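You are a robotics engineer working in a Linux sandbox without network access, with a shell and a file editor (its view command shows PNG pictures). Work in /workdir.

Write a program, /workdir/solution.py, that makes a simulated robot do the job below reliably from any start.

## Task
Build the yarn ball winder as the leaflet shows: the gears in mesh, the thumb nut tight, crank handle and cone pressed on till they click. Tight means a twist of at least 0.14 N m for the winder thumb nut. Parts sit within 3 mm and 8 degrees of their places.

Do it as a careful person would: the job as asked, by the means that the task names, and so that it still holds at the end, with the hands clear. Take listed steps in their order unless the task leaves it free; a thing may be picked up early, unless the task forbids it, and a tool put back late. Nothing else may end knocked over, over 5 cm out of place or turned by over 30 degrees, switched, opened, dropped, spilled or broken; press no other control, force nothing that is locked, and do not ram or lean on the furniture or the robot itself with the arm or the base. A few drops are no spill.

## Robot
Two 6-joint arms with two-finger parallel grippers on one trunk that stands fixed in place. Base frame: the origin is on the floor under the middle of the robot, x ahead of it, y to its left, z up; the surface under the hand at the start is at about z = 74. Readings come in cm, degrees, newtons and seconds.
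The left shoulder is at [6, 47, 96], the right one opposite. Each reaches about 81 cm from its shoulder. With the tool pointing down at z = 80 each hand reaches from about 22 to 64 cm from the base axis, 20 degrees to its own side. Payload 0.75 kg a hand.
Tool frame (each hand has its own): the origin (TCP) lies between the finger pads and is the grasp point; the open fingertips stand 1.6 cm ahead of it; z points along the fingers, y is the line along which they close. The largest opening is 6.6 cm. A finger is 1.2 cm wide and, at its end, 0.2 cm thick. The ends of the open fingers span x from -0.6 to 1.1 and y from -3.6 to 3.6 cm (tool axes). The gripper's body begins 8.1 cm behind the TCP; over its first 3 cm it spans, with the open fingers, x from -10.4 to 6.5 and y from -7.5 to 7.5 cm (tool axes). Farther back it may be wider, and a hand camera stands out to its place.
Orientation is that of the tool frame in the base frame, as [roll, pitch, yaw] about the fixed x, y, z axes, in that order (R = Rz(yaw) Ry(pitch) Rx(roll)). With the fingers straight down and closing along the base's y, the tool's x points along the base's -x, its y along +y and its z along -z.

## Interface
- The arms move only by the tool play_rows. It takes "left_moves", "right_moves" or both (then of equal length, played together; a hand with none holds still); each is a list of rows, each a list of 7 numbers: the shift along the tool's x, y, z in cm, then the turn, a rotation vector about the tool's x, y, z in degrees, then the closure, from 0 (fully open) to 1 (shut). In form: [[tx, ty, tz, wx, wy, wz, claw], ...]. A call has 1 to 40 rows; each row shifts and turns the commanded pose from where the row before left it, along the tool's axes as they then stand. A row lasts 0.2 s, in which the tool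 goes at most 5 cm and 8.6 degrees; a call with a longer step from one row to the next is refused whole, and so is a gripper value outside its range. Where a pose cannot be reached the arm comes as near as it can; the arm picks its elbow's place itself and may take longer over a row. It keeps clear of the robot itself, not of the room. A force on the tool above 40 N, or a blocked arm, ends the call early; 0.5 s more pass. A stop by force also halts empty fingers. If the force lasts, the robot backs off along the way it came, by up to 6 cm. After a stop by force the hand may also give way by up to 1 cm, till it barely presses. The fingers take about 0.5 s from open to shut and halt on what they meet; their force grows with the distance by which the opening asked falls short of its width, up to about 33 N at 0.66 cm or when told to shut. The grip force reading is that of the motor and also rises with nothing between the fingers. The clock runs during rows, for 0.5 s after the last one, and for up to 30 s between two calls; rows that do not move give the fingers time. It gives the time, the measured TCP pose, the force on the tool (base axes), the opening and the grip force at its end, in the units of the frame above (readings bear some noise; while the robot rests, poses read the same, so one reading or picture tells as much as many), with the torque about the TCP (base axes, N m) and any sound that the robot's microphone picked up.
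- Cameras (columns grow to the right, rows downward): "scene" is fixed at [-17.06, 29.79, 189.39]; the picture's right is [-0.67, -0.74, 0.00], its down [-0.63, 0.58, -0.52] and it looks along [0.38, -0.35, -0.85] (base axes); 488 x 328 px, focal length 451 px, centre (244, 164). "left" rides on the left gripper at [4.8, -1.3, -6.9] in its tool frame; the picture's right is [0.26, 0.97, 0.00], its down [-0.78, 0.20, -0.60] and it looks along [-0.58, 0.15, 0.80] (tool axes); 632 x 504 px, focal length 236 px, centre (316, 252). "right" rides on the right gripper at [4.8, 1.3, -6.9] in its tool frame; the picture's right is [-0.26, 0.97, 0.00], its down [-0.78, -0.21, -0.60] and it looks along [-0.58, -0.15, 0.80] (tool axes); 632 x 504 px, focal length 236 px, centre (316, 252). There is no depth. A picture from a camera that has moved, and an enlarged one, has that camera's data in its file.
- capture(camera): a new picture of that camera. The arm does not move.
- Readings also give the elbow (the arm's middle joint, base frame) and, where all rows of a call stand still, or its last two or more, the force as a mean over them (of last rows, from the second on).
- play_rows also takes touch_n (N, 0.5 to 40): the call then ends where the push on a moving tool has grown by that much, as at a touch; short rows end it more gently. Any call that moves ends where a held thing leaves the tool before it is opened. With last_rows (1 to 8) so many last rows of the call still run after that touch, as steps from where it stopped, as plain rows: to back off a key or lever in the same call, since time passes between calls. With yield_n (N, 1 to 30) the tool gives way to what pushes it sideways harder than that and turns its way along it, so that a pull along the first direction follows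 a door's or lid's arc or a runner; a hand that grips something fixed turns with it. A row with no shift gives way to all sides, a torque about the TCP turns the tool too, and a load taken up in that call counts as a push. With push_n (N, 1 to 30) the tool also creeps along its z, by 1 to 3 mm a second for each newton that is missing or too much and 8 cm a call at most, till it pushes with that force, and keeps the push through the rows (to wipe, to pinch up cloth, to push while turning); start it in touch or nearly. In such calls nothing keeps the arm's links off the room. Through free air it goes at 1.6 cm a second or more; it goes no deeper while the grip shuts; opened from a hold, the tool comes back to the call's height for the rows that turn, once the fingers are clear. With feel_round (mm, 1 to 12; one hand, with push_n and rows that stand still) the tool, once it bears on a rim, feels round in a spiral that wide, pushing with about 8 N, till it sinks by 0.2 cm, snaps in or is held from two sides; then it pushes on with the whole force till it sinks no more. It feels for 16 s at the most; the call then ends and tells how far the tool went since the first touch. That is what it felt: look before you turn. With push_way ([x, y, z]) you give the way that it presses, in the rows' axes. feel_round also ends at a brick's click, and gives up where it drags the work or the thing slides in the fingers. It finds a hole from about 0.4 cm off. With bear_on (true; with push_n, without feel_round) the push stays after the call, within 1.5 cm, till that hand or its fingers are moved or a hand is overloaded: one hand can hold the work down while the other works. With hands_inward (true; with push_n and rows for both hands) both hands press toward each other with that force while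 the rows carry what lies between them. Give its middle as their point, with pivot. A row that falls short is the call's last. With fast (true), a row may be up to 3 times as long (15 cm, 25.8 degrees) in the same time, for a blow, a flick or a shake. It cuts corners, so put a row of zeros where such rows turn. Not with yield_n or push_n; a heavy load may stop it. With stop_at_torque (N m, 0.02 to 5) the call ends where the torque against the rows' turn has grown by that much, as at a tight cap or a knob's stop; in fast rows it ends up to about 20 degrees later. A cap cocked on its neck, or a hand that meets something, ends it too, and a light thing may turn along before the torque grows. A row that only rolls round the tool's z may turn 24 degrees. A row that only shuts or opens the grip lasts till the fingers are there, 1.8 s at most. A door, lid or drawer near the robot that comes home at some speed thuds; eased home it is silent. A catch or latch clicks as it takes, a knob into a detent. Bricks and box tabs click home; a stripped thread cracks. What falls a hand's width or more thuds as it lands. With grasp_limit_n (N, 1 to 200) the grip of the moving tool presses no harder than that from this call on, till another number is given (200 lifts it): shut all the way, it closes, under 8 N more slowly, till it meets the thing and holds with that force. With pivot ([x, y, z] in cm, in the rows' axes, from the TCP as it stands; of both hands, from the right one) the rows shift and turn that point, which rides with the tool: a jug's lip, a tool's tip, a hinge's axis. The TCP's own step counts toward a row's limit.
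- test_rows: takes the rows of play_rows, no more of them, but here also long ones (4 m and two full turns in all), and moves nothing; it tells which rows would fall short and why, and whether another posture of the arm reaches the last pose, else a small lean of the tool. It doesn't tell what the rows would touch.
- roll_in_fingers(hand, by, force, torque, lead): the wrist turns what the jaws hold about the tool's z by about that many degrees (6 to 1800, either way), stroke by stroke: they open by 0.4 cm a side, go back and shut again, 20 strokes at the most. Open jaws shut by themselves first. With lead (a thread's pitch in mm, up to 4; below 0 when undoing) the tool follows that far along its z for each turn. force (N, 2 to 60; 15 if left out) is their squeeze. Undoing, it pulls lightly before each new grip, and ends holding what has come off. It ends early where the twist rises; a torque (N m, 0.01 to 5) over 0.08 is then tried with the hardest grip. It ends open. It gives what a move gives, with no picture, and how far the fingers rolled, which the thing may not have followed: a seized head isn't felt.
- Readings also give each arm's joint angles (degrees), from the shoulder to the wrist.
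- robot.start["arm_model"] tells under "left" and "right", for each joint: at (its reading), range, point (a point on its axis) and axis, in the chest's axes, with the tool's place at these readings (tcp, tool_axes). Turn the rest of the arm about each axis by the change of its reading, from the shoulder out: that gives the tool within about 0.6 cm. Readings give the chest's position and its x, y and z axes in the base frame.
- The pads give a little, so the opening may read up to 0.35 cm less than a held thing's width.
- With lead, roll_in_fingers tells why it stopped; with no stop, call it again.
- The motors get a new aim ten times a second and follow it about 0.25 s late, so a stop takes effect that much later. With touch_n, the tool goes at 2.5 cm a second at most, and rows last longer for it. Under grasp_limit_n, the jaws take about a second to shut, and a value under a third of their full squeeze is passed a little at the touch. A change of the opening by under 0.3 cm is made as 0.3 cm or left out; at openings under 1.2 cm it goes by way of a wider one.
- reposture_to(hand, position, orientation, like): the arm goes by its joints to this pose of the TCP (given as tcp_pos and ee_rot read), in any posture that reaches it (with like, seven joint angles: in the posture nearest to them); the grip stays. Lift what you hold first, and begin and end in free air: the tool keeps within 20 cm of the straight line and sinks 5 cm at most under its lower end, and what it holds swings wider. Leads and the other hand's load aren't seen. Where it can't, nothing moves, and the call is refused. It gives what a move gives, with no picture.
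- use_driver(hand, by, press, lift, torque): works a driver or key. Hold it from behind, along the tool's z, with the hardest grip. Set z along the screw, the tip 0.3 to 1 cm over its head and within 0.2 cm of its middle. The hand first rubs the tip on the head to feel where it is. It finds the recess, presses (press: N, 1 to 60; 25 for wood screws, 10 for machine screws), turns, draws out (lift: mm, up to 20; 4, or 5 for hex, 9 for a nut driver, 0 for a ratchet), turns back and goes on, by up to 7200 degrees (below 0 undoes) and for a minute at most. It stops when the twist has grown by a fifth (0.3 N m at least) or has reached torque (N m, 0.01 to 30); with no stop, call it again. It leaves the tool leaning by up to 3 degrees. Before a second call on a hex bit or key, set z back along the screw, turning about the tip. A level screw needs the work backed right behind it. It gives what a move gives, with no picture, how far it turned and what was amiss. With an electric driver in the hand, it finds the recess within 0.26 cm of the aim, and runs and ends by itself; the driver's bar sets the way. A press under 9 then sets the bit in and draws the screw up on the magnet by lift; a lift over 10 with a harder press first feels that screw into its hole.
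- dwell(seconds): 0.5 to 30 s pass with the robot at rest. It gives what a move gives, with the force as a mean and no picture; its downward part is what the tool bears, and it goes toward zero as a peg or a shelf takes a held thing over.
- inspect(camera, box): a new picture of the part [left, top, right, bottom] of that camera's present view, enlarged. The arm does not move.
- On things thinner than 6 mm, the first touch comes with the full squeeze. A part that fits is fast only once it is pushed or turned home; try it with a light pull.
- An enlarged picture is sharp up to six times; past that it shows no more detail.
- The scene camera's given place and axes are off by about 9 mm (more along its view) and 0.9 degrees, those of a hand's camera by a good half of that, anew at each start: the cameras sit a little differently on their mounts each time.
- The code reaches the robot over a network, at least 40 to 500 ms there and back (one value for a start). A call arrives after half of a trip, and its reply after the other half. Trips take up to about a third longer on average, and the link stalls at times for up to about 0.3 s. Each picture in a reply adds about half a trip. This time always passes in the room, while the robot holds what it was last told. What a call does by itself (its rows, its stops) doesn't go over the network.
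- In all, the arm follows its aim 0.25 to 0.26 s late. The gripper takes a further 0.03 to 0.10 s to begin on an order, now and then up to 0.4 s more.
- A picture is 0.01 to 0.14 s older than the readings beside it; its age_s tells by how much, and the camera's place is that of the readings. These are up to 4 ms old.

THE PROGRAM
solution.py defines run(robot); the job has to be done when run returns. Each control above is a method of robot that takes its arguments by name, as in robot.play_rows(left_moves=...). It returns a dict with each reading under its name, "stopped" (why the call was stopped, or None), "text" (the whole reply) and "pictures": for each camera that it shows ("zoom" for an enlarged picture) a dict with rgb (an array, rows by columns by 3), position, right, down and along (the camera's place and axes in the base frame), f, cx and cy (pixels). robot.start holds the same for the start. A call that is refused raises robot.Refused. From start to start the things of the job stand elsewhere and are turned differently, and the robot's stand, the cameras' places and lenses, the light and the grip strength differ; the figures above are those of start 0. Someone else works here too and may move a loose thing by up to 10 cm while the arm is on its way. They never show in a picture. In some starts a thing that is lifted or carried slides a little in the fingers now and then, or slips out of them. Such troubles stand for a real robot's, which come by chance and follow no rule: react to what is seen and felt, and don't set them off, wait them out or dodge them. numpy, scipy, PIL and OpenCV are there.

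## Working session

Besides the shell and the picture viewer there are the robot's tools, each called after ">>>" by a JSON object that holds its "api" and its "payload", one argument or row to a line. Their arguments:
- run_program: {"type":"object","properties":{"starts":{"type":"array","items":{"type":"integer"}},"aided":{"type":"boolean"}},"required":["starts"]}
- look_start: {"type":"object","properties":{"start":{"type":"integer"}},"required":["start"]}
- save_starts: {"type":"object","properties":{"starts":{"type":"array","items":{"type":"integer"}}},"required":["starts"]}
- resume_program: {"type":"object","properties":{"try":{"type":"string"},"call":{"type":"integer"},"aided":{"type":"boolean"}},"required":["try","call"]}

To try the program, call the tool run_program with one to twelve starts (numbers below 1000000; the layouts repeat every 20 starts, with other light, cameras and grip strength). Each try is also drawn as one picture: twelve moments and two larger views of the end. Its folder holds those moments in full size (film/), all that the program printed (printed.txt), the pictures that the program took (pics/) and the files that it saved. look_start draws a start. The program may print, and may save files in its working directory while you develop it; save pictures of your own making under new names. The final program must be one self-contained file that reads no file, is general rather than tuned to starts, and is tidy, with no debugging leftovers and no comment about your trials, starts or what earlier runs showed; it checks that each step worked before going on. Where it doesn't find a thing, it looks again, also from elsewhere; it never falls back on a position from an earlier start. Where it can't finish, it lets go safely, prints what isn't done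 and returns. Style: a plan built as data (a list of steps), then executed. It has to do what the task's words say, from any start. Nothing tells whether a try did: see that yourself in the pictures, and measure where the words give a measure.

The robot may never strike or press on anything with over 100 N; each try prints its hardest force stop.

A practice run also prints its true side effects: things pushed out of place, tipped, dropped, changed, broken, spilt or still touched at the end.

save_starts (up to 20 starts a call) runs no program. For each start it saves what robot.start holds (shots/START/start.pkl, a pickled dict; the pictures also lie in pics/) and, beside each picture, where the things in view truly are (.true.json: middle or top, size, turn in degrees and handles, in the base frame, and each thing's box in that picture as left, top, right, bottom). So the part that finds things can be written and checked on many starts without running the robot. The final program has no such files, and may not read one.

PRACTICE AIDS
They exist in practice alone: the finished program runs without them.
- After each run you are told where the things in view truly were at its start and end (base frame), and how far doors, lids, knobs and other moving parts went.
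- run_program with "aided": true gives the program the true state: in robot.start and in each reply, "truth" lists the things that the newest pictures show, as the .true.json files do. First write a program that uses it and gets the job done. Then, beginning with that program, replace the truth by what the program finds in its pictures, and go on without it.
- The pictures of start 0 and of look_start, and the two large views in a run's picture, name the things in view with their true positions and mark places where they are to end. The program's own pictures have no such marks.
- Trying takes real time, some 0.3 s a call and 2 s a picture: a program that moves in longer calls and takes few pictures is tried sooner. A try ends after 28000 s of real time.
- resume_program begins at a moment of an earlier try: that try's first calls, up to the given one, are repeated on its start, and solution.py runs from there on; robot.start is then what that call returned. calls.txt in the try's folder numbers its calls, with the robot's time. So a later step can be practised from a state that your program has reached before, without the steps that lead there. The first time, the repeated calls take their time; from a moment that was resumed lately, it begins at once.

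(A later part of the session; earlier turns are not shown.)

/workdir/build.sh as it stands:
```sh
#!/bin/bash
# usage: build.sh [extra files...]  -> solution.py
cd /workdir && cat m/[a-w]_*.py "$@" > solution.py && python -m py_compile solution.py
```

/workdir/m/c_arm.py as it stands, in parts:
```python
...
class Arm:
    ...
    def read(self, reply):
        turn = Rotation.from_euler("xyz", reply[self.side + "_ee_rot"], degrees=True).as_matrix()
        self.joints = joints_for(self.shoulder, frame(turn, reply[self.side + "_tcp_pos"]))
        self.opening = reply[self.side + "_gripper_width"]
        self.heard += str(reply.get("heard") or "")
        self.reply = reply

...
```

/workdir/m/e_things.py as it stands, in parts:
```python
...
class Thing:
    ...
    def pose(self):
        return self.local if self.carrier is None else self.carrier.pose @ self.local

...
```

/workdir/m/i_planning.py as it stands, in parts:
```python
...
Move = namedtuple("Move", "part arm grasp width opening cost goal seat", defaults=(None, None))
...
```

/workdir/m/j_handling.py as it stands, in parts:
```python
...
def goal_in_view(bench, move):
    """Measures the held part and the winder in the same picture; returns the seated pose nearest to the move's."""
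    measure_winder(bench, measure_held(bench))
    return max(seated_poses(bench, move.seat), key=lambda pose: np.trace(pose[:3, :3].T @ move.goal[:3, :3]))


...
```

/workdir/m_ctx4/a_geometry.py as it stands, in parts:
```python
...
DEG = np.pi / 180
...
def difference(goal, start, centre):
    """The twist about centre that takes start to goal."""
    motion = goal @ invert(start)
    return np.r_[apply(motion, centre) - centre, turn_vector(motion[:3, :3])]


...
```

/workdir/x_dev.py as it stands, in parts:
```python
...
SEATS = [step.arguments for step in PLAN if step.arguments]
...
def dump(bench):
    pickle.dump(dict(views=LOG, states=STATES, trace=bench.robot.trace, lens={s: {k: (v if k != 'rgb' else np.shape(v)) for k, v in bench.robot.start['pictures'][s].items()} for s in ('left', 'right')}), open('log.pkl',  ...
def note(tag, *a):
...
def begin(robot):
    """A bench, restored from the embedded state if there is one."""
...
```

View /workdir/runs/024_start0/film.png

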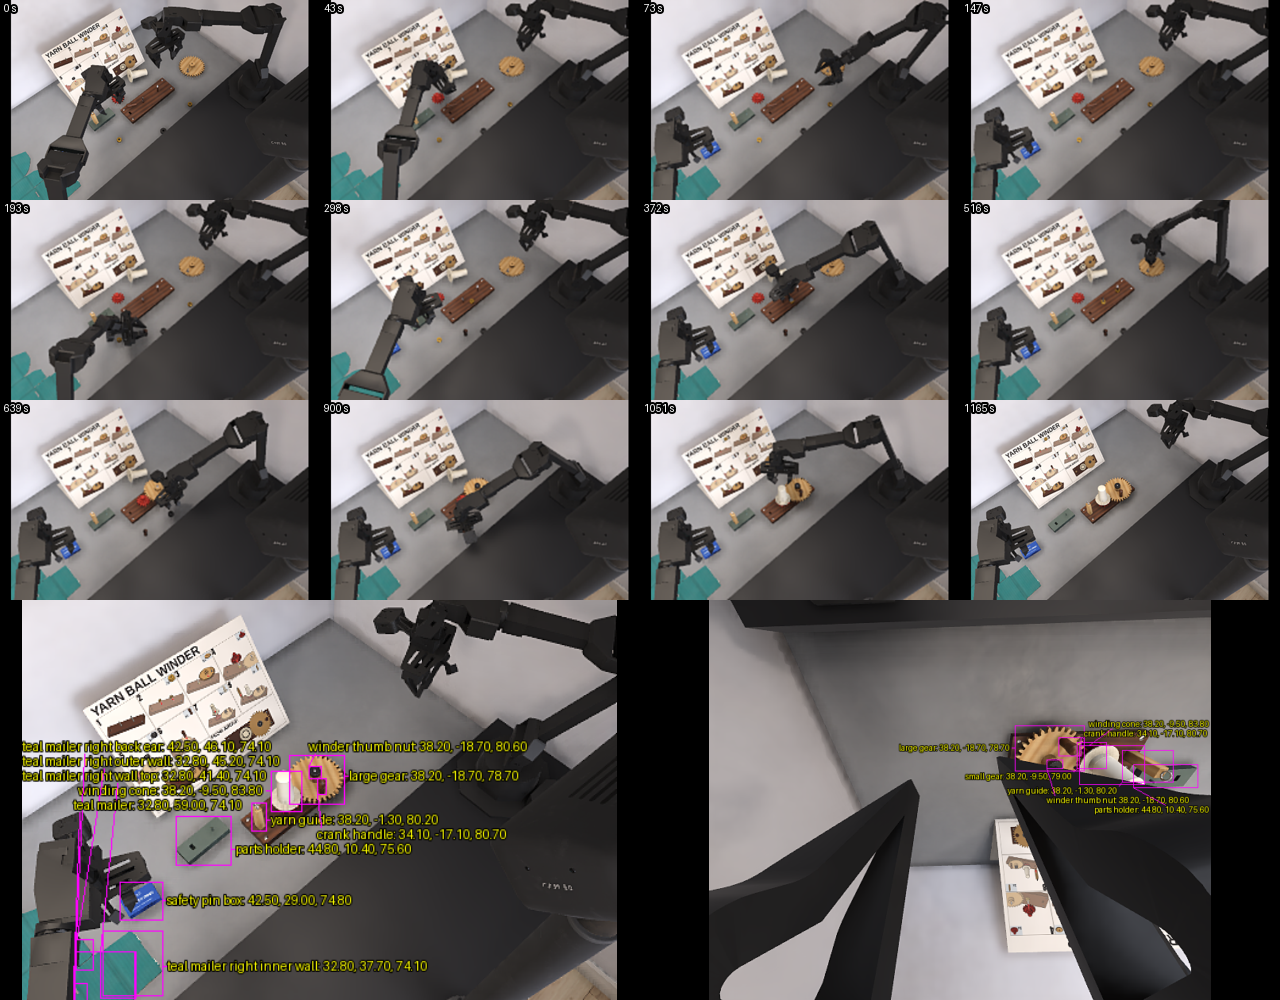

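```bash
cd /workdir && f(){ grep -v " gear \(large\|small\)\| base base" runs/$1/notes.txt | sed -n "/STEP $2/,/STEP $3/p" | cut -c1-150; }; f 024_start1 thumb crank | grep -v "stroke\|over" ; f 024_start8 thumb crank | grep -v "stroke\|over"; f 024_start8 crank cone;  sed -n "/STEP yarn/,\$p" runs/024_start8/notes.txt | grep -v " gear \(large\|small\)" | cut -c1-150
```

```text
c233 v90 STEP thumb nut screwed on tight
c233 v90 move thumb nut right take seat 0 0 1.10 4.10 [37.31  3.75 74.61] [ 48.47 -18.94  79.79] 0
c237 v91 loose thumb nut s0.62 n97 d[ 0.17 -0.1   0.07] [-0.1 -0.1 -0. ]
c239 v92 loose thumb nut s0.53 n96 d[ 0.   -0.02  0.02] [-0.1 -0.1 -0. ]
c241 v92 arrive [ 0.04 -0.04 -0.13]
c242 v92 grip 2.62 2.80
c244 v93 held thumb nut s0.60 n73 d[-0.03 -0.02 -0.01] [ 0.1 -0.1  0. ]
c244 v93 move thumb nut right held seat 1 1 0.16 3.90 [37.38  3.5  75.83] [ 48.47 -18.94  79.79] 0
c246 v94 held thumb nut s0.59 n73 d[-0.  0. -0.] [0.1 0.1 0. ]
c247 v95 miss [-0.1  -0.19 -0.23] [-0.5   0.48 -0.06]
c250 v96 held thumb nut s0.65 n73 d[-0.  0.  0.] [-0. -0. -0.]
c251 v97 miss [-0.05  0.04  0.04] [-0.01  0.17 -0.08]
c253 v97 lined [-0.03 -0.07  1.53]
c255 v98 held thumb nut s0.55 n73 d[ 0.02 -0.01  0.04] [-0.8 -1.2 -0.2]
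c256 v99 lower 0.63 [0.06 0.01 1.18] [-0.81 -1.12 -0.26] [-3.  -2.8  9.4]
c256 v99 SETBACK the thumb nut does not slide on
c259 v99 move thumb nut right held table 1 2 0.57 3.90 [ 48.12 -19.01  84.13] [ 36.  -14.5  74. ] 0
c261 v100 held thumb nut s0.65 n73 d[-0.02  0.01 -0.05] [ 1.   0.8 -0.6]
c264 v100 down [0.06 0.07 0.06] [ 0.03 -0.14  0.04]
c268 v101 loose thumb nut s0.64 n97 d[0.1  0.16 0.07] [0.1 0.  0. ]
c268 v101 move thumb nut right take seat 0 0 0.15 4.10 [ 36.1  -14.34  74.68] [ 48.5  -18.9   79.86] 0
c272 v102 loose thumb nut s0.62 n96 d[0.03 0.02 0.04] [  0.2  -0.1 -12.1]
c272 v102 SETBACK the thumb nut lies otherwise than it did
c274 v102 move thumb nut right take seat 0 0 0.15 4.10 [ 36.13 -14.32  74.71] [ 48.5  -18.9   79.86] 0
c278 v103 loose thumb nut s0.64 n97 d[-0.04 -0.04 -0.05] [ 0.1  0.1 12.2]
c278 v103 SETBACK the thumb nut lies otherwise than it did
c280 v103 move thumb nut right take seat 0 0 0.15 4.10 [ 36.08 -14.35  74.66] [ 48.5  -18.9   79.86] 0
c284 v104 loose thumb nut s0.64 n97 d[0.01 0.02 0.01] [-0.1  0.1  0.3]
c286 v105 loose thumb nut s0.61 n97 d[-0.   -0.02  0.01] [-0.1 -0.1 -0. ]
c288 v105 arrive [-0.06  0.01  0.08]
c289 v105 grip 2.62 2.80
c291 v106 held thumb nut s0.65 n74 d[-0.05 -0.06  0.01] [ 0.1 -0.2  0. ]
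c291 v106 move thumb nut right held seat 0 0 0.12 3.90 [ 36.1  -14.36  76.39] [ 48.5  -18.9   79.86] 0
c293 v107 held thumb nut s0.63 n74 d[ 0.   -0.    0.01] [-0.   0.1  0. ]
c294 v108 miss [ 0.12 -0.   -0.04] [-0.13 -0.32  0.03]
c297 v108 lined [-0.02 -0.    1.56]
c299 v109 held thumb nut s0.63 n74 d[-0.    0.   -0.01] [ 0.2 -0.2 -0. ]
c300 v110 lower 0.63 [-0.01 -0.03  0.85] [ 0.07 -0.01 -0.07] [2.7 2.7 8.5]
c377 v128 torque 0.26 0.23 -149.25
c378 v128 torque 0.27 0.28 -146.82
c379 v128 torque 0.35 0.28 -144.88
c383 v130 STEP crank handle pressed on to the large gear's pin
c164 v71 STEP thumb nut screwed on tight
c164 v71 move thumb nut right take seat 0 0 0.15 4.10 [ 34.47 -23.83  74.61] [ 43.42 -24.03  79.88] 0
c168 v72 loose thumb nut s0.56 n97 d[-0.04 -0.12  0.08] [ 0.  -0.4 -0. ]
c170 v73 loose thumb nut s0.51 n97 d[ 0.03  0.02 -0.03] [ -0.1  -0.1 -12.5]
c170 v73 SETBACK the thumb nut lies otherwise than it did
c172 v73 move thumb nut right take seat 1 0 0.13 4.10 [ 34.46 -23.94  74.66] [ 43.42 -24.03  79.88] 0
c176 v74 loose thumb nut s0.55 n98 d[-0.04 -0.02  0.03] [ 0.1 -0.  12.6]
c176 v74 SETBACK the thumb nut lies otherwise than it did
c178 v74 move thumb nut right take seat 1 0 0.13 4.10 [ 34.42 -23.95  74.69] [ 43.42 -24.03  79.88] 0
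c182 v75 loose thumb nut s0.56 n97 d[0.01 0.02 0.  ] [ 0.2 -0.   0.6]
c184 v76 loose thumb nut s0.51 n97 d[ 0.03 -0.01 -0.01] [-0.1  0.  -0.3]
c185 v76 arrive [ 0.05 -0.06  0.05]
c186 v76 grip 2.69 2.80
c188 v77 held thumb nut s0.47 n79 d[-0.04 -0.07 -0.02] [-0.2  0.3  0.1]
c188 v77 move thumb nut right held seat 1 1 0.06 4.00 [ 34.54 -23.95  76.42] [ 43.42 -24.03  79.88] 0
c190 v78 held thumb nut s0.55 n79 d[ 0.  0. -0.] [-0.  0.  0.]
c191 v79 miss [0.1  0.02 0.13] [ 0.15 -0.34  0.2 ]
c192 v79 lined [-0.03 -0.04  1.57]
c194 v80 held thumb nut s0.54 n79 d[ 0.   -0.   -0.01] [-0.1 -0.1 -0. ]
c195 v81 lower 0.63 [-0.03 -0.02  0.85] [-0.12 -0.13  0.18] [-0.4 -1.   9.6]
c270 v99 torque 0.30 0.29 -149.44
c274 v101 STEP crank handle pressed on to the large gear's pin
c274 v101 STEP crank handle pressed on to the large gear's pin
c274 v101 move crank handle left take table 8 8 3.87 3.22 [54.58 17.74 74.91] [31.    7.95 74.79] 87
c279 v102 loose crank handle s0.70 n95 d[-0.02  0.   -0.16] [-2.3  0.8 -3.1]
c281 v103 loose crank handle s0.62 n93 d[-0.02  0.05  0.17] [ 1.8 -0.6  0.3]
c282 v103 arrive [-0.07 -0.   -0.04]
c283 v103 grip 1.74 1.92
c285 v104 held crank handle s0.67 n81 d[0.02 0.03 0.07] [-0.  -0.  -0.2]
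c285 v104 move crank handle left held table 7 8 3.74 3.00 [54.31 17.94 75.78] [31.    7.95 74.79] 87
c287 v105 held crank handle s0.66 n81 d[ 0. -0.  0.] [ 0.2  0.  -0.1]
c289 v105 down [ 0.11 -0.    0.09] [-0.29 -0.17  0.  ]
c293 v106 loose crank handle s0.68 n94 d[ 0.02  0.06 -0.21] [-2.5  0.2 -1. ]
c293 v106 move crank handle right take table 39 46 1.97 3.22 [31.02  5.56 74.69] [28.5 -2.  74. ] 0
c298 v107 loose crank handle s0.62 n66 d[-0.1  -0.29  0.27] [ 2.3 -0.3  0.5]
c300 v108 loose crank handle s0.60 n62 d[-0.01 -0.04 -0.02] [ 0.1 -0.2  0. ]
c301 v108 arrive [ 0.04 -0.01  0.03]
c302 v108 grip 1.74 1.92
c304 v109 held crank handle s0.46 n40 d[ 0.04  0.16 -0.05] [ 0.6 -0.2  0.4]
c304 v109 move crank handle right held table 41 46 1.13 3.00 [30.77  5.38 76.03] [28.5 -2.  74. ] 0
c306 v110 held crank handle s0.58 n40 d[-0.06  0.02 -0.25] [-0.4 -0.3  0.1]
c308 v110 down [-0.    0.13 -0.1 ] [ 0.15 -0.21 -0.04]
c312 v111 loose crank handle s0.67 n66 d[ 0.    0.23 -0.05] [ 0.2 -0.2  0. ]
c312 v111 move crank handle right take seat 0 0 0.20 3.22 [28.5  -1.77 76.4 ] [ 47.71 -22.8   78.19] 0
c316 v112 loose crank handle s0.53 n61 d[ 0.03  0.05 -0.14] [-0.1 -0.2 -0.3]
c318 v113 loose crank handle s0.58 n65 d[ 0.04 -0.04  0.21] [-0.   0.  -0.1]
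c319 v113 arrive [-0.02  0.05  0.03]
c320 v113 grip 1.66 1.92
c322 v114 held crank handle s0.64 n54 d[ 0.07 -0.04  0.15] [-0.1  0.8  0.3]
c322 v114 move crank handle right held seat 0 1 0.07 3.00 [28.53 -1.91 77.93] [ 47.71 -22.8   78.19] 0
c324 v115 held crank handle s0.60 n54 d[0.   0.   0.01] [-0.1 -0.  -0. ]
c325 v116 miss [-0.08 -0.05 -0.05] [-0.28  0.28 -0.12]
c328 v116 lined [-0.06 -0.08  2.49]
c330 v117 held crank handle s0.60 n54 d[-0.03 -0.12  0.13] [0.3 2.2 2.2]
c331 v118 lower 1.40 [0.16 0.09 2.34] [0.68 0.68 2.34] [-1.9 -1.3 10.7]
c331 v118 SETBACK the crank handle does not slide on
c334 v118 move crank handle right held seat 2 2 0.07 2.90 [ 47.87 -22.59  86.6 ] [ 47.69 -22.82  78.25] 1
c336 v119 held crank handle s0.64 n54 d[ 0.01  0.17 -0.21] [-1.7 -0.3 -0.8]
c337 v120 miss [-0.25 -0.19 -0.06] [ 1.5  -0.21  0.47]
c339 v121 held crank handle s0.65 n54 d[ 0.    0.01 -0.01] [-0.  -0.2  0. ]
c340 v122 miss [-0.02  0.03  0.06] [0.16 0.1  0.06]
c343 v122 lined [0.11 0.08 2.53]
c345 v123 held crank handle s0.64 n53 d[ 0.    0.01 -0.01] [ 0.1 -0.1 -0. ]
c346 v124 lower 1.40 [-0.03 -0.01  1.44] [ 0.3  -0.25  0.05] [1.1 1.1 3.2]
c348 v125 held crank handle s0.58 n55 d[ 0.01 -0.08  0.17] [ 0.5 -0.2 -0.4]
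c349 v126 lower -0.08 [ 0.05 -0.06  0.27] [ 1.05 -1.06 -0.69] [1.2 0.3 6.6]
c354 v128 over crank handle s0.55 n62 d[-0.02 -0.01  0.03] [0.1 0.1 0. ] 0.15
c357 v130 over crank handle s0.54 n62 d[-0.03 -0.   -0.01] [ 0.2 -0.2 -0. ] 0.11
c362 v130 push 8 [ 0.28  0.15 -0.07]  None
c363 v130 push 12 [ 0.3   0.17 -0.1 ]  None
c364 v130 push 15 [ 0.31  0.19 -0.12]  None
c365 v130 push 18 [ 0.32  0.23 -0.14]  None
c366 v130 push 21 [ 0.36  0.3  -0.24] snap None
c371 v132 over crank handle s0.57 n61 d[-0.02  0.   -0.14] [ 0.2 -0.2  0. ] -0.02
c371 v132 STEP cone pressed on to the small gear
c438 v154 STEP yarn guide in its slot
c438 v154 move yarn guide left take seat 32 32 2.63 3.20 [54.34  1.6  79.95] [43.51 -6.64 76.05] 0
c443 v155 loose yarn guide s0.62 n92 d[-0.03 -0.19  0.02] [-0.  -0.1 -1.1]
c445 v156 loose yarn guide s0.56 n110 d[-0.04  0.06  0.2 ] [-0.1 -0.   2.1]
c447 v156 arrive [ 0.02 -0.03 -0.01]
c448 v156 grip 1.88 1.90
c450 v157 held yarn guide s0.51 n41 d[0.01 0.04 0.04] [0.1 0.3 0.3]
c450 v157 move yarn guide left held seat 32 32 2.03 3.20 [54.05  1.53 82.04] [43.51 -6.64 76.05] 0
c452 v158 held yarn guide s0.50 n41 d[-0.04  0.   -0.04] [ 0.1  0.5 -0.4]
c453 v159 base base s0.79 n89 d[-0.02  0.   -0.01] [-0.5  0.4 -0.3]
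c453 v159 miss [ 0.15  0.18 -0.11] [-0.6   0.03  0.18]
c459 v160 held yarn guide s0.46 n41 d[-0.02  0.   -0.01] [-0.   0.1 -0.1]
c460 v161 base base s0.79 n92 d[-0.02 -0.01 -0.04] [-0.  -0.2  0. ]
c460 v161 miss [-0.05 -0.   -0.28] [ 0.16 -0.25  0.05]
c462 v162 held yarn guide s0.46 n41 d[-0.01  0.    0.  ] [ 0.   0.1 -0. ]
c463 v163 base base s0.74 n88 d[ 0.02 -0.02  0.05] [ 0.1  0.  -0. ]
c463 v163 miss [-0.01 -0.05  0.07] [ 0.19 -0.26 -0.09]
c466 v163 lined [-0.07  0.05  1.84]
c468 v164 held yarn guide s0.54 n41 d[-0.02  0.03  0.01] [1.2 0.4 0.1]
c469 v165 base base s0.82 n89 d[-0.03  0.02 -0.05] [-0.3 -0.2  0. ]
c469 v165 lower 0.80 [ 0.13 -0.15  1.89] [0.62 0.67 0.19] [-4.2  5.9  8.4]
c469 v165 SETBACK the yarn guide does not slide on
c472 v165 move yarn guide left held seat 33 34 2.20 3.20 [43.87 -6.53 84.63] [43.51 -6.67 75.86] 1
c474 v166 held yarn guide s0.53 n41 d[-0.02 -0.01 -0.  ] [-0.1  0.3  0.2]
c475 v167 base base s0.78 n94 d[0.05 0.   0.07] [ 0.3  0.3 -0.1]
c475 v167 miss [-0.27 -0.15 -0.15] [ 0.27  0.51 -0.54]
c478 v168 held yarn guide s0.57 n41 d[-0.01  0.02 -0.01] [ 0.3  0.1 -0. ]
c479 v169 base base s0.80 n93 d[-0.03 -0.01 -0.07] [-0.1 -0.2  0.1]
c479 v169 miss [ 0.04 -0.03 -0.04] [-0.35 -0.54  0.42]
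c480 v169 lined [-0.03  0.05  1.82]
c482 v170 held yarn guide s0.56 n42 d[0.   0.04 0.06] [2.8 0.1 0.6]
c483 v171 base base s0.77 n107 d[-0.    0.09  0.13] [ 0.3 -0.   0.2]
c483 v171 lower 0.80 [ 0.06 -0.16  1.67] [ 1.88 -0.22  0.57] [-8.1  8.7  9.1]
c483 v171 SETBACK the yarn guide does not slide on
c486 v171 move yarn guide left held seat 34 37 2.44 3.20 [43.39 -6.83 84.55] [43.47 -6.57 76.09] 0
c488 v172 held yarn guide s0.56 n42 d[0.   0.01 0.01] [ 0.3 -0.1 -0.1]
c489 v173 base base s0.76 n122 d[0.02 0.02 0.02] [0.1 0.1 0.1]
c489 v173 miss [-0.2  -0.1  -0.04] [-0.46  0.41 -0.23]
c490 v173 lined [0.05 0.02 2.  ]
c492 v174 held yarn guide s0.58 n42 d[-0.02 -0.01 -0.03] [ 0.4  0.2 -0.1]
c493 v175 base base s0.76 n118 d[-0.01 -0.01 -0.05] [ 0.   0.3 -0. ]
c493 v175 lower 0.80 [ 0.1  -0.15  1.62] [-0.35 -0.25  0.1 ] [-3.3  4.9  8.7]
c493 v175 SETBACK the yarn guide does not slide on
c496 v175 move yarn guide left held seat 37 37 2.50 3.20 [43.49 -6.56 84.48] [43.46 -6.57 76.08] 0
c498 v176 held yarn guide s0.61 n42 d[0.01 0.01 0.03] [ 0.2 -0.1 -0. ]
c499 v177 base base s0.74 n127 d[-0.02 -0.    0.03] [-0. -0.  0.]
c499 v177 miss [-0.05 -0.09 -0.13] [-0.08 -0.35 -0.29]
c502 v177 lined [-0.02 -0.13  1.74]
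c504 v178 held yarn guide s0.58 n42 d[0.01 0.   0.01] [ 0.3 -0.1 -0.1]
c505 v179 base base s0.71 n120 d[-0.01  0.03 -0.04] [ 0.1  0.1 -0.1]
c505 v179 lower 0.80 [ 0.07 -0.17  1.64] [-0.28 -0.34  0.02] [-9.1  9.7  7.6]
c505 v179 SETBACK the yarn guide does not slide on
c508 v179 move yarn guide left held seat 38 38 2.54 3.20 [43.38 -6.52 84.69] [43.43 -6.54 76.09] 0
c510 v180 held yarn guide s0.57 n42 d[-0.01  0.01  0.01] [ 0.3  0.2 -0.6]
c511 v181 base base s0.77 n123 d[ 0.05 -0.03  0.06] [-0.2 -0.2  0.1]
c511 v181 miss [-0.08 -0.13 -0.18] [-0.58 -0.15  0.53]
c512 v181 lined [ 0.03 -0.03  1.97]
c514 v182 held yarn guide s0.57 n42 d[-0.01  0.   -0.01] [1.3 0.  0.8]
c515 v183 base base s0.73 n126 d[-0.02  0.03 -0.04] [ 0.1  0.3 -0.1]
c515 v183 lower 0.80 [ 0.07 -0.23  1.62] [ 0.39 -0.28  1.17] [ 3.8 -2.6  8.8]
c515 v183 SETBACK the yarn guide does not slide on
c518 v183 move yarn guide left held seat 39 39 2.74 3.20 [43.32 -6.74 84.63] [43.45 -6.53 76.09] 0
c520 v184 held yarn guide s0.54 n44 d[-0.05  0.02  0.02] [ 0.4  0.9 -0.2]
c521 v185 base base s0.75 n135 d[-0.   -0.02  0.05] [-0.  -0.2  0.1]
c521 v185 miss [ 0.06  0.01 -0.04] [-0.37 -0.82  0.3 ]
c523 v185 lined [-0.06  0.02  1.85]
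c525 v186 held yarn guide s0.54 n40 d[-0.04 -0.41 -0.3 ] [-4.5  0.5  0.6]
c526 v187 base base s0.76 n133 d[-0.02 -0.01 -0.02] [ 0.1  0.3 -0.2]
c526 v187 lower 0.80 [-0.03 -0.99  1.31] [-5.3   0.02  1.18] [-2.1  2.9  8.6]
c526 v187 SETBACK the yarn guide does not slide on
c529 v187 move yarn guide left held seat 40 35 2.26 3.20 [43.33 -7.13 84.58] [43.44 -6.56 76.13] 0
c531 v188 held yarn guide s0.59 n63 d[0.01 0.48 0.37] [ 6.7 -0.  -0.5]
c532 v189 base base s0.80 n104 d[ 0.02 -0.1  -0.13] [-0.7 -0.1 -0.2]
c532 v189 miss [ 0.14 -1.31 -0.41] [-7.53 -0.22  0.15]
c538 v190 held yarn guide s0.54 n45 d[ 0.   -0.08 -0.02] [-1.1 -0.1 -0.2]
c539 v191 base base s0.76 n152 d[0.01 0.09 0.16] [ 0.5 -0.4  0.3]
c539 v191 miss [-0.01  0.33  0.15] [ 1.71 -0.53  0.32]
c545 v192 held yarn guide s0.52 n40 d[-0.01 -0.44 -0.29] [-5.6  0.1  1.5]
c546 v193 base base s0.72 n141 d[-0.02  0.02 -0.06] [ 0.2  0.4 -0.1]
c546 v193 miss [0.1  0.75 0.67] [ 5.53  0.1  -1.27]
c549 v194 held yarn guide s0.57 n40 d[ 0.01  0.   -0.05] [ 0.1  0.2 -1.1]
c550 v195 base base s0.78 n114 d[-0.02 -0.03 -0.01] [-0.1 -0.1  0. ]
c550 v195 miss [ 0.04 -0.    0.1 ] [-0.08 -0.35  1.01]
c553 v195 lined [-0.   -0.01  2.08]
c555 v196 held yarn guide s0.49 n40 d[-0.01  0.09  0.31] [ 0.9 -0.1  0.5]
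c556 v197 base base s0.74 n110 d[0.02 0.01 0.02] [ 0. -0.  0.]
c556 v197 lower 0.80 [-0.   -0.01  1.59] [ 0.56 -0.13  0.62] [-4.4  4.8  7.2]
c556 v197 SETBACK the yarn guide does not slide on
c559 v197 move yarn guide left held seat 36 36 2.39 3.20 [43.36 -6.7  84.7 ] [43.46 -6.56 76.09] 0
c561 v198 held yarn guide s0.53 n42 d[0.01 0.23 0.05] [ 3.4 -0.4 -0.5]
c562 v199 base base s0.77 n121 d[-0.02  0.    0.03] [-0.  -0.1  0.1]
c562 v199 miss [-0.05 -0.4  -0.11] [-3.4   0.27  0.53]
c564 v200 held yarn guide s0.57 n63 d[0.04 0.1  0.07] [ 1.4  0.  -0.8]
c565 v201 base base s0.75 n139 d[-0.01  0.01 -0.04] [ 0.   0.2 -0.1]
c565 v201 miss [-0.02 -0.14 -0.13] [-1.26  0.07  0.86]
c567 v202 held yarn guide s0.55 n43 d[-0.01 -0.02 -0.24] [-1.2  0.1  0.3]
c568 v203 base base s0.77 n142 d[ 0.03 -0.02  0.  ] [-0.1 -0.1  0.1]
c568 v203 miss [0.05 0.15 0.32] [ 0.92 -0.12  0.12]
c570 v204 held yarn guide s0.54 n43 d[-0.01  0.   -0.  ] [ 0.1  0.2 -0. ]
c571 v205 base base s0.77 n144 d[-0.    0.01 -0.05] [ 0.  0. -0.]
c571 v205 miss [ 0.04 -0.   -0.11] [ 0.02 -0.26 -0.1 ]
c573 v205 lined [-0.04 -0.04  2.  ]
c575 v206 held yarn guide s0.61 n61 d[0.02 0.05 0.01] [ 1.9 -0.4  1. ]
c576 v207 base base s0.77 n141 d[0.   0.   0.05] [ 0.1  0.1 -0. ]
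c576 v207 lower 0.80 [ 0.03 -0.17  1.61] [ 1.09 -0.37  1.07] [ 2.1 -2.2  8.9]
c576 v207 SETBACK the yarn guide does not slide on
```

```bash
cd /workdir && cat mkres.py; sed -n '/^def base_shape/,/^def spacer_shape/p;/^def guide_shape/,/^def holder_shape/p' m/b_shapes.py; grep -n "MORTISE\|^DECK" m/b_shapes.py | head -3; python dv3.py 024_start8 "[162,163,164,165,176,178]" 3 .66 1
```

```text
# usage: mkres.py run mark -> x_state.py
import sys,pickle,glob,zlib,base64
d=sorted(glob.glob(f'/workdir/runs/{sys.argv[1]}*/log.pkl'))[-1]; L=pickle.load(open(d,'rb'))
if len(sys.argv)<3: print({k:v[0] for k,v in L['states'].items()}); sys.exit()
calls,state=L['states'][sys.argv[2]]
open('x_state.py','w').write("\nRESUME = %r\n"%base64.b64encode(zlib.compress(pickle.dumps(dict(calls=calls,state=state,lens=L['lens'])))).decode())
print(d.split('/')[-2],'call',calls)
def base_shape():
    xs, ys = (-13.5, 13.5), (-4.5, 4.5)
    shape = Shape().box(xs, ys, (0, DECK)).rectangle(xs, ys, DECK, (36, 14)).rectangle(xs, ys, 0, (16, 8))
    for x in (-12.25, 12.25):
        for y in (-3.32, 3.32):
            shape.ring(0.44, DECK + 0.02, 10, (x, y))
    shape.rectangle((MORTISE[0] - 0.44, MORTISE[0] + 0.44), (-0.74, 0.74), DECK, (3, 4))
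    for at, top, plain in ((PLAIN_AXLE, 4.17, 4.0), (THREADED_AXLE, 5.1, 3.8)):
        shape.lathe([(0.39, DECK), (0.39, DECK + plain)], at, 8)
        shape.lathe([(0.39, DECK + plain), (0.39, DECK + top - 0.1)], at, 0)
        shape.ring(0.29, DECK + top, 10, at).ring(0.39, DECK, 10, at)
    return shape


def spacer_shape():
def guide_shape():
    """The origin lies in the shoulder above the tenon; a wire eye stands on the top."""
    xs, ys, top, tenon = (-0.79, 0.79), (-0.99, 0.99), 8.0, ((-0.36, 0.36), (-0.7, 0.7))
    shape = Shape().box(xs, ys, (0, top)).rectangle(xs, ys, top, (4, 4)).rectangle(xs, ys, 0, (8, 10))
    shape.box(*tenon, (-1.6, 0)).rectangle(*tenon, -1.6, (4, 8)).box((-0.005, 0.005), (-0.9, 0.9), (top, 9.9))
    for x in xs:
        for y in ys:
            shape.line((x, y, 0), (x, y, top), 16)
    eye = circle(0.78, 0, 14)[:, [2, 0, 1]] + 9 * UP
    return shape.loop(eye, 0.13).loop(eye, -0.13)


def holder_shape():
115:DECK = 2.0
116:PLAIN_AXLE, THREADED_AXLE, MORTISE = (-3.025, 0), (6.21, 0), (-11.22, 0)
126:    shape.rectangle((MORTISE[0] - 0.44, MORTISE[0] + 0.44), (-0.74, 0.74), DECK, (3, 4))
```

View /workdir/v/m.png

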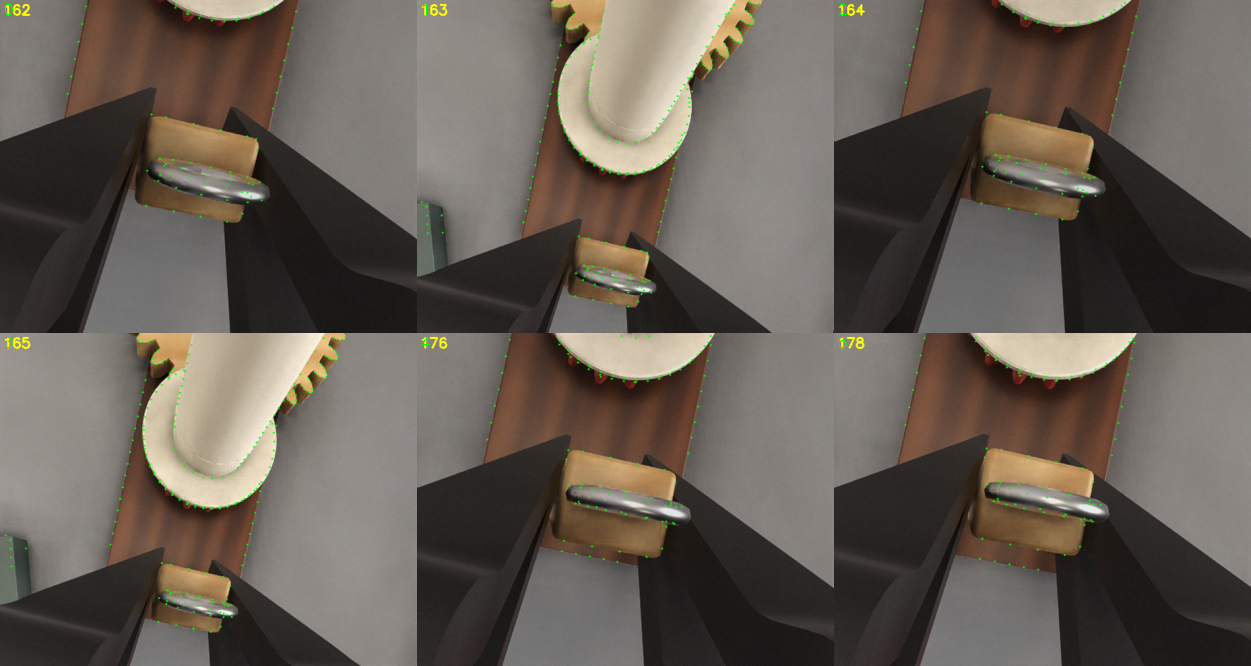

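```bash
cd /workdir && python - <<'E'
s=open('mkres.py').read()
s=s.replace("calls,state=L['states'][sys.argv[2]]","m=sys.argv[2]\ncalls,state=(L['views'][int(m[1:])]['call'],L['views'][int(m[1:])]['state']) if m[0]=='v' else L['states'][m]")
open('mkres.py','w').write(s)
E
python mkres.py 024_start8 v164
cat > x_run1.py <<'E'

def run(robot):
    bench = begin(robot); arm = bench.arm; part = arm.held; seat = SEATS[-1][1]
    move = Move(part, arm, None, 1.9, 3.2, 0, part.pose, seat)
    goal = goal_in_view(bench, move)
    note("before", part.pose[:3, 3] - goal[:3, 3])
    r = bench.robot.play_rows(**{arm.side + "_moves": [[0.0] * 6 + [arm.claw]] * 2}, push_n=8, feel_round=4, push_way=[float(s) for s in -arm.pose[2, :3]])
    print(r['text'][:900]); arm.read(r)
    goal = goal_in_view(bench, move)
    note("after", part.pose[:3, 3] - goal[:3, 3], difference(part.pose, goal, goal[:3, 3])[3:] / DEG)
    dump(bench)
E
./build.sh x_dev.py x_state.py x_run1.py
```

```text
024_start8 call 468
```

>>> {"api": "resume_program", "payload": {
  "try": "024_start8",
  "call": 468
}}

```text
start 8: the program ran to its end; ended at 985 s after 5 calls; force stops 0; side effects: winder guide is still touched; picture: runs/025_start8/film.png
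truly, at the start (base frame, cm): brass spacer middle [28.2, -26.9, 74.5], turned 57.0 degrees; brass spacer middle [27.6, 6.3, 74.5], turned -172.0 degrees; large gear middle [54.9, -32.5, 75.7], turned -5.0 degrees; small gear middle [39.3, 2.5, 76.0], turned 67.0 degrees; yarn guide middle [54.0, 1.8, 80.0], turned -77.0 degrees; winder thumb nut middle [34.2, -23.7, 74.6], turned 176.0 degrees; crank handle middle [54.2, 18.0, 74.9], turned -5.0 degrees; winding cone middle [30.5, -48.0, 76.6], turned -105.0 degrees; parts holder middle [54.7, -1.1, 75.6], turned -77.0 degrees; safety pin box middle [47.5, 24.0, 74.8], turned -97.0 degrees; teal mailer right inner wall middle [37.8, 32.7, 74.1], turned to 0.0 degrees (shut 90.0, open 0.0); teal mailer right wall top middle [37.8, 36.4, 74.1], turned to 0.0 degrees (shut 90.0, open 0.0); teal mailer right outer wall middle [37.8, 40.2, 74.1], turned to 0.0 degrees (shut 90.0, open 0.0); teal mailer right front ear middle [28.1, 41.1, 74.1], turned to -0.0 degrees (shut 90.0, open 0.0)
truly, at the end (base frame, cm): brass spacer middle [43.2, -23.7, 76.5], turned 100.0 degrees; large gear middle [43.2, -23.7, 78.7], turned 20.0 degrees; small gear middle [43.2, -14.5, 79.0], turned 57.0 degrees; yarn guide middle [43.4, -6.4, 81.8], turned -87.0 degrees; winder thumb nut middle [43.2, -23.7, 80.6], turned 153.0 degrees; crank handle middle [47.3, -22.2, 80.7], turned -96.0 degrees; winding cone middle [43.2, -14.5, 83.8], turned -158.0 degrees; parts holder middle [54.3, -1.0, 75.6], turned -75.0 degrees; leaflet middle [74.6, -12.3, 87.3], turned -91.0 degrees; safety pin box middle [47.5, 24.0, 74.8], turned -97.0 degrees; teal mailer right inner wall middle [37.8, 32.7, 74.1], turned to 0.0 degrees (shut 90.0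, open 0.0); teal mailer right wall top middle [37.8, 36.4, 74.1], turned to 0.0 degrees (shut 90.0, open 0.0)
truly, parts that move: teal mailer right inner wall turns from 90 (shut) to 0 (open) degrees: 0 at the start, 0 to 0 on the way, 0 at the end; teal mailer right wall top turns from 90 (shut) to 0 (open) degrees: 0 at the start, 0 to 0 on the way, 0 at the end; teal mailer right outer wall turns from 90 (shut) to 0 (open) degrees: 0 at the start, 0 to 0 on the way, 0 at the end; teal mailer right front ear turns from 90 (shut) to 0 (open) degrees: -0 at the start, -0 to -0 on the way, -0 at the end; teal mailer front wall turns from 90 (shut) to 0 (open) degrees: 0 at the start, 0 to 0 on the way, 0 at the end; teal mailer right back ear turns from 90 (shut) to 0 (open) degrees: 0 at the start, 0 to 0 on the way, 0 at the end; teal mailer right lid wing turns from 90 (shut) to 0 (open) degrees: 0 at the start, 0 to 0 on the way, 0 at the end
c469 v0 held yarn guide s0.52 n41 d[-0.02  0.22 -0.03] [ 3.9  0.1 -0.9]
c470 v1 gear large gear s0.81 n47 d[-0.    0.12  0.04] [ 0.2  0.  -0. ]
c470 v1 gear small gear s0.00 n0 d[ 0. -0.  0.] [  0.   -0.  -10.3]
c470 v1 base base s0.83 n89 d[-0.04  0.03 -0.03] [-0.2 -0.2  0. ]
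c470 v1 before [0.16 0.24 1.86]
clock: 984.0
left_tcp_pos: [43.37, -6.15, 83.22]
left_ee_rot: [-175.2, -33.7, -93.7]
left_wrist_force: [9.3, -13.3, 9.3]
left_mean force: [0.32, -1.99, 10.44]
left_ft_torque: [0.0, 0.07, -0.09]
left_gripper_width: 1.88
left_finger_force: 33.3
left_joint angles: [49.1, 52.1, 0.0, 57.3, 27.6, 45.5, 121.6]
left_elbow: [23.9, 26.39, 109.7]
right_tcp_pos: [26.16, -35.53, 106.34]
right_ee_rot: [176.5, 0.9, -168.0]
right_wrist_force: [1.0, 0.6, 0.7]
right_mean force: [0.78, 0.38, -0.06]
right_ft_torque: [0.01, 0.03, 0.05]
right_gripper_width: 4.0
right_finger_force: 0.1
right_joint angles: [26.9, -25.3, 0.0, 114.2, 3.1, 89.4, 14.8]
right_elbow: [-0.6, -50.39, 125.7]
left joints allow a turn about the tool's z of: [290.0, -50.0]
the left tool went since the first touch: [-0.07, 0.18, -0.34]
chest position: [-0.02, -0.0, 96.01]
chest axes: [[1.0, 0.0, 0.0001], [0.0, 1.0, 0.0], [-0.0001, 0.0, 1.0]
c472 v2 held yarn guide s0.59 n40 d[-0.04 -0.17  0.38] [-1.7  0.4  2.9]
c473 v3 gear large gear s0.74 n57 d[0.09 0.03 0.06] [0.3 0.1 0.2]
c473 v3 gear small gear s0.00 n0 d[0. 0. 0.] [  0.   -0.  -10.3]
c473 v3 base base s0.80 n92 d[ 0.05 -0.04 -0.  ] [0.  0.  0.1]
c473 v3 after [ 0.13 -0.01  1.86] [ 0.07 -0.34  4.73]
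```

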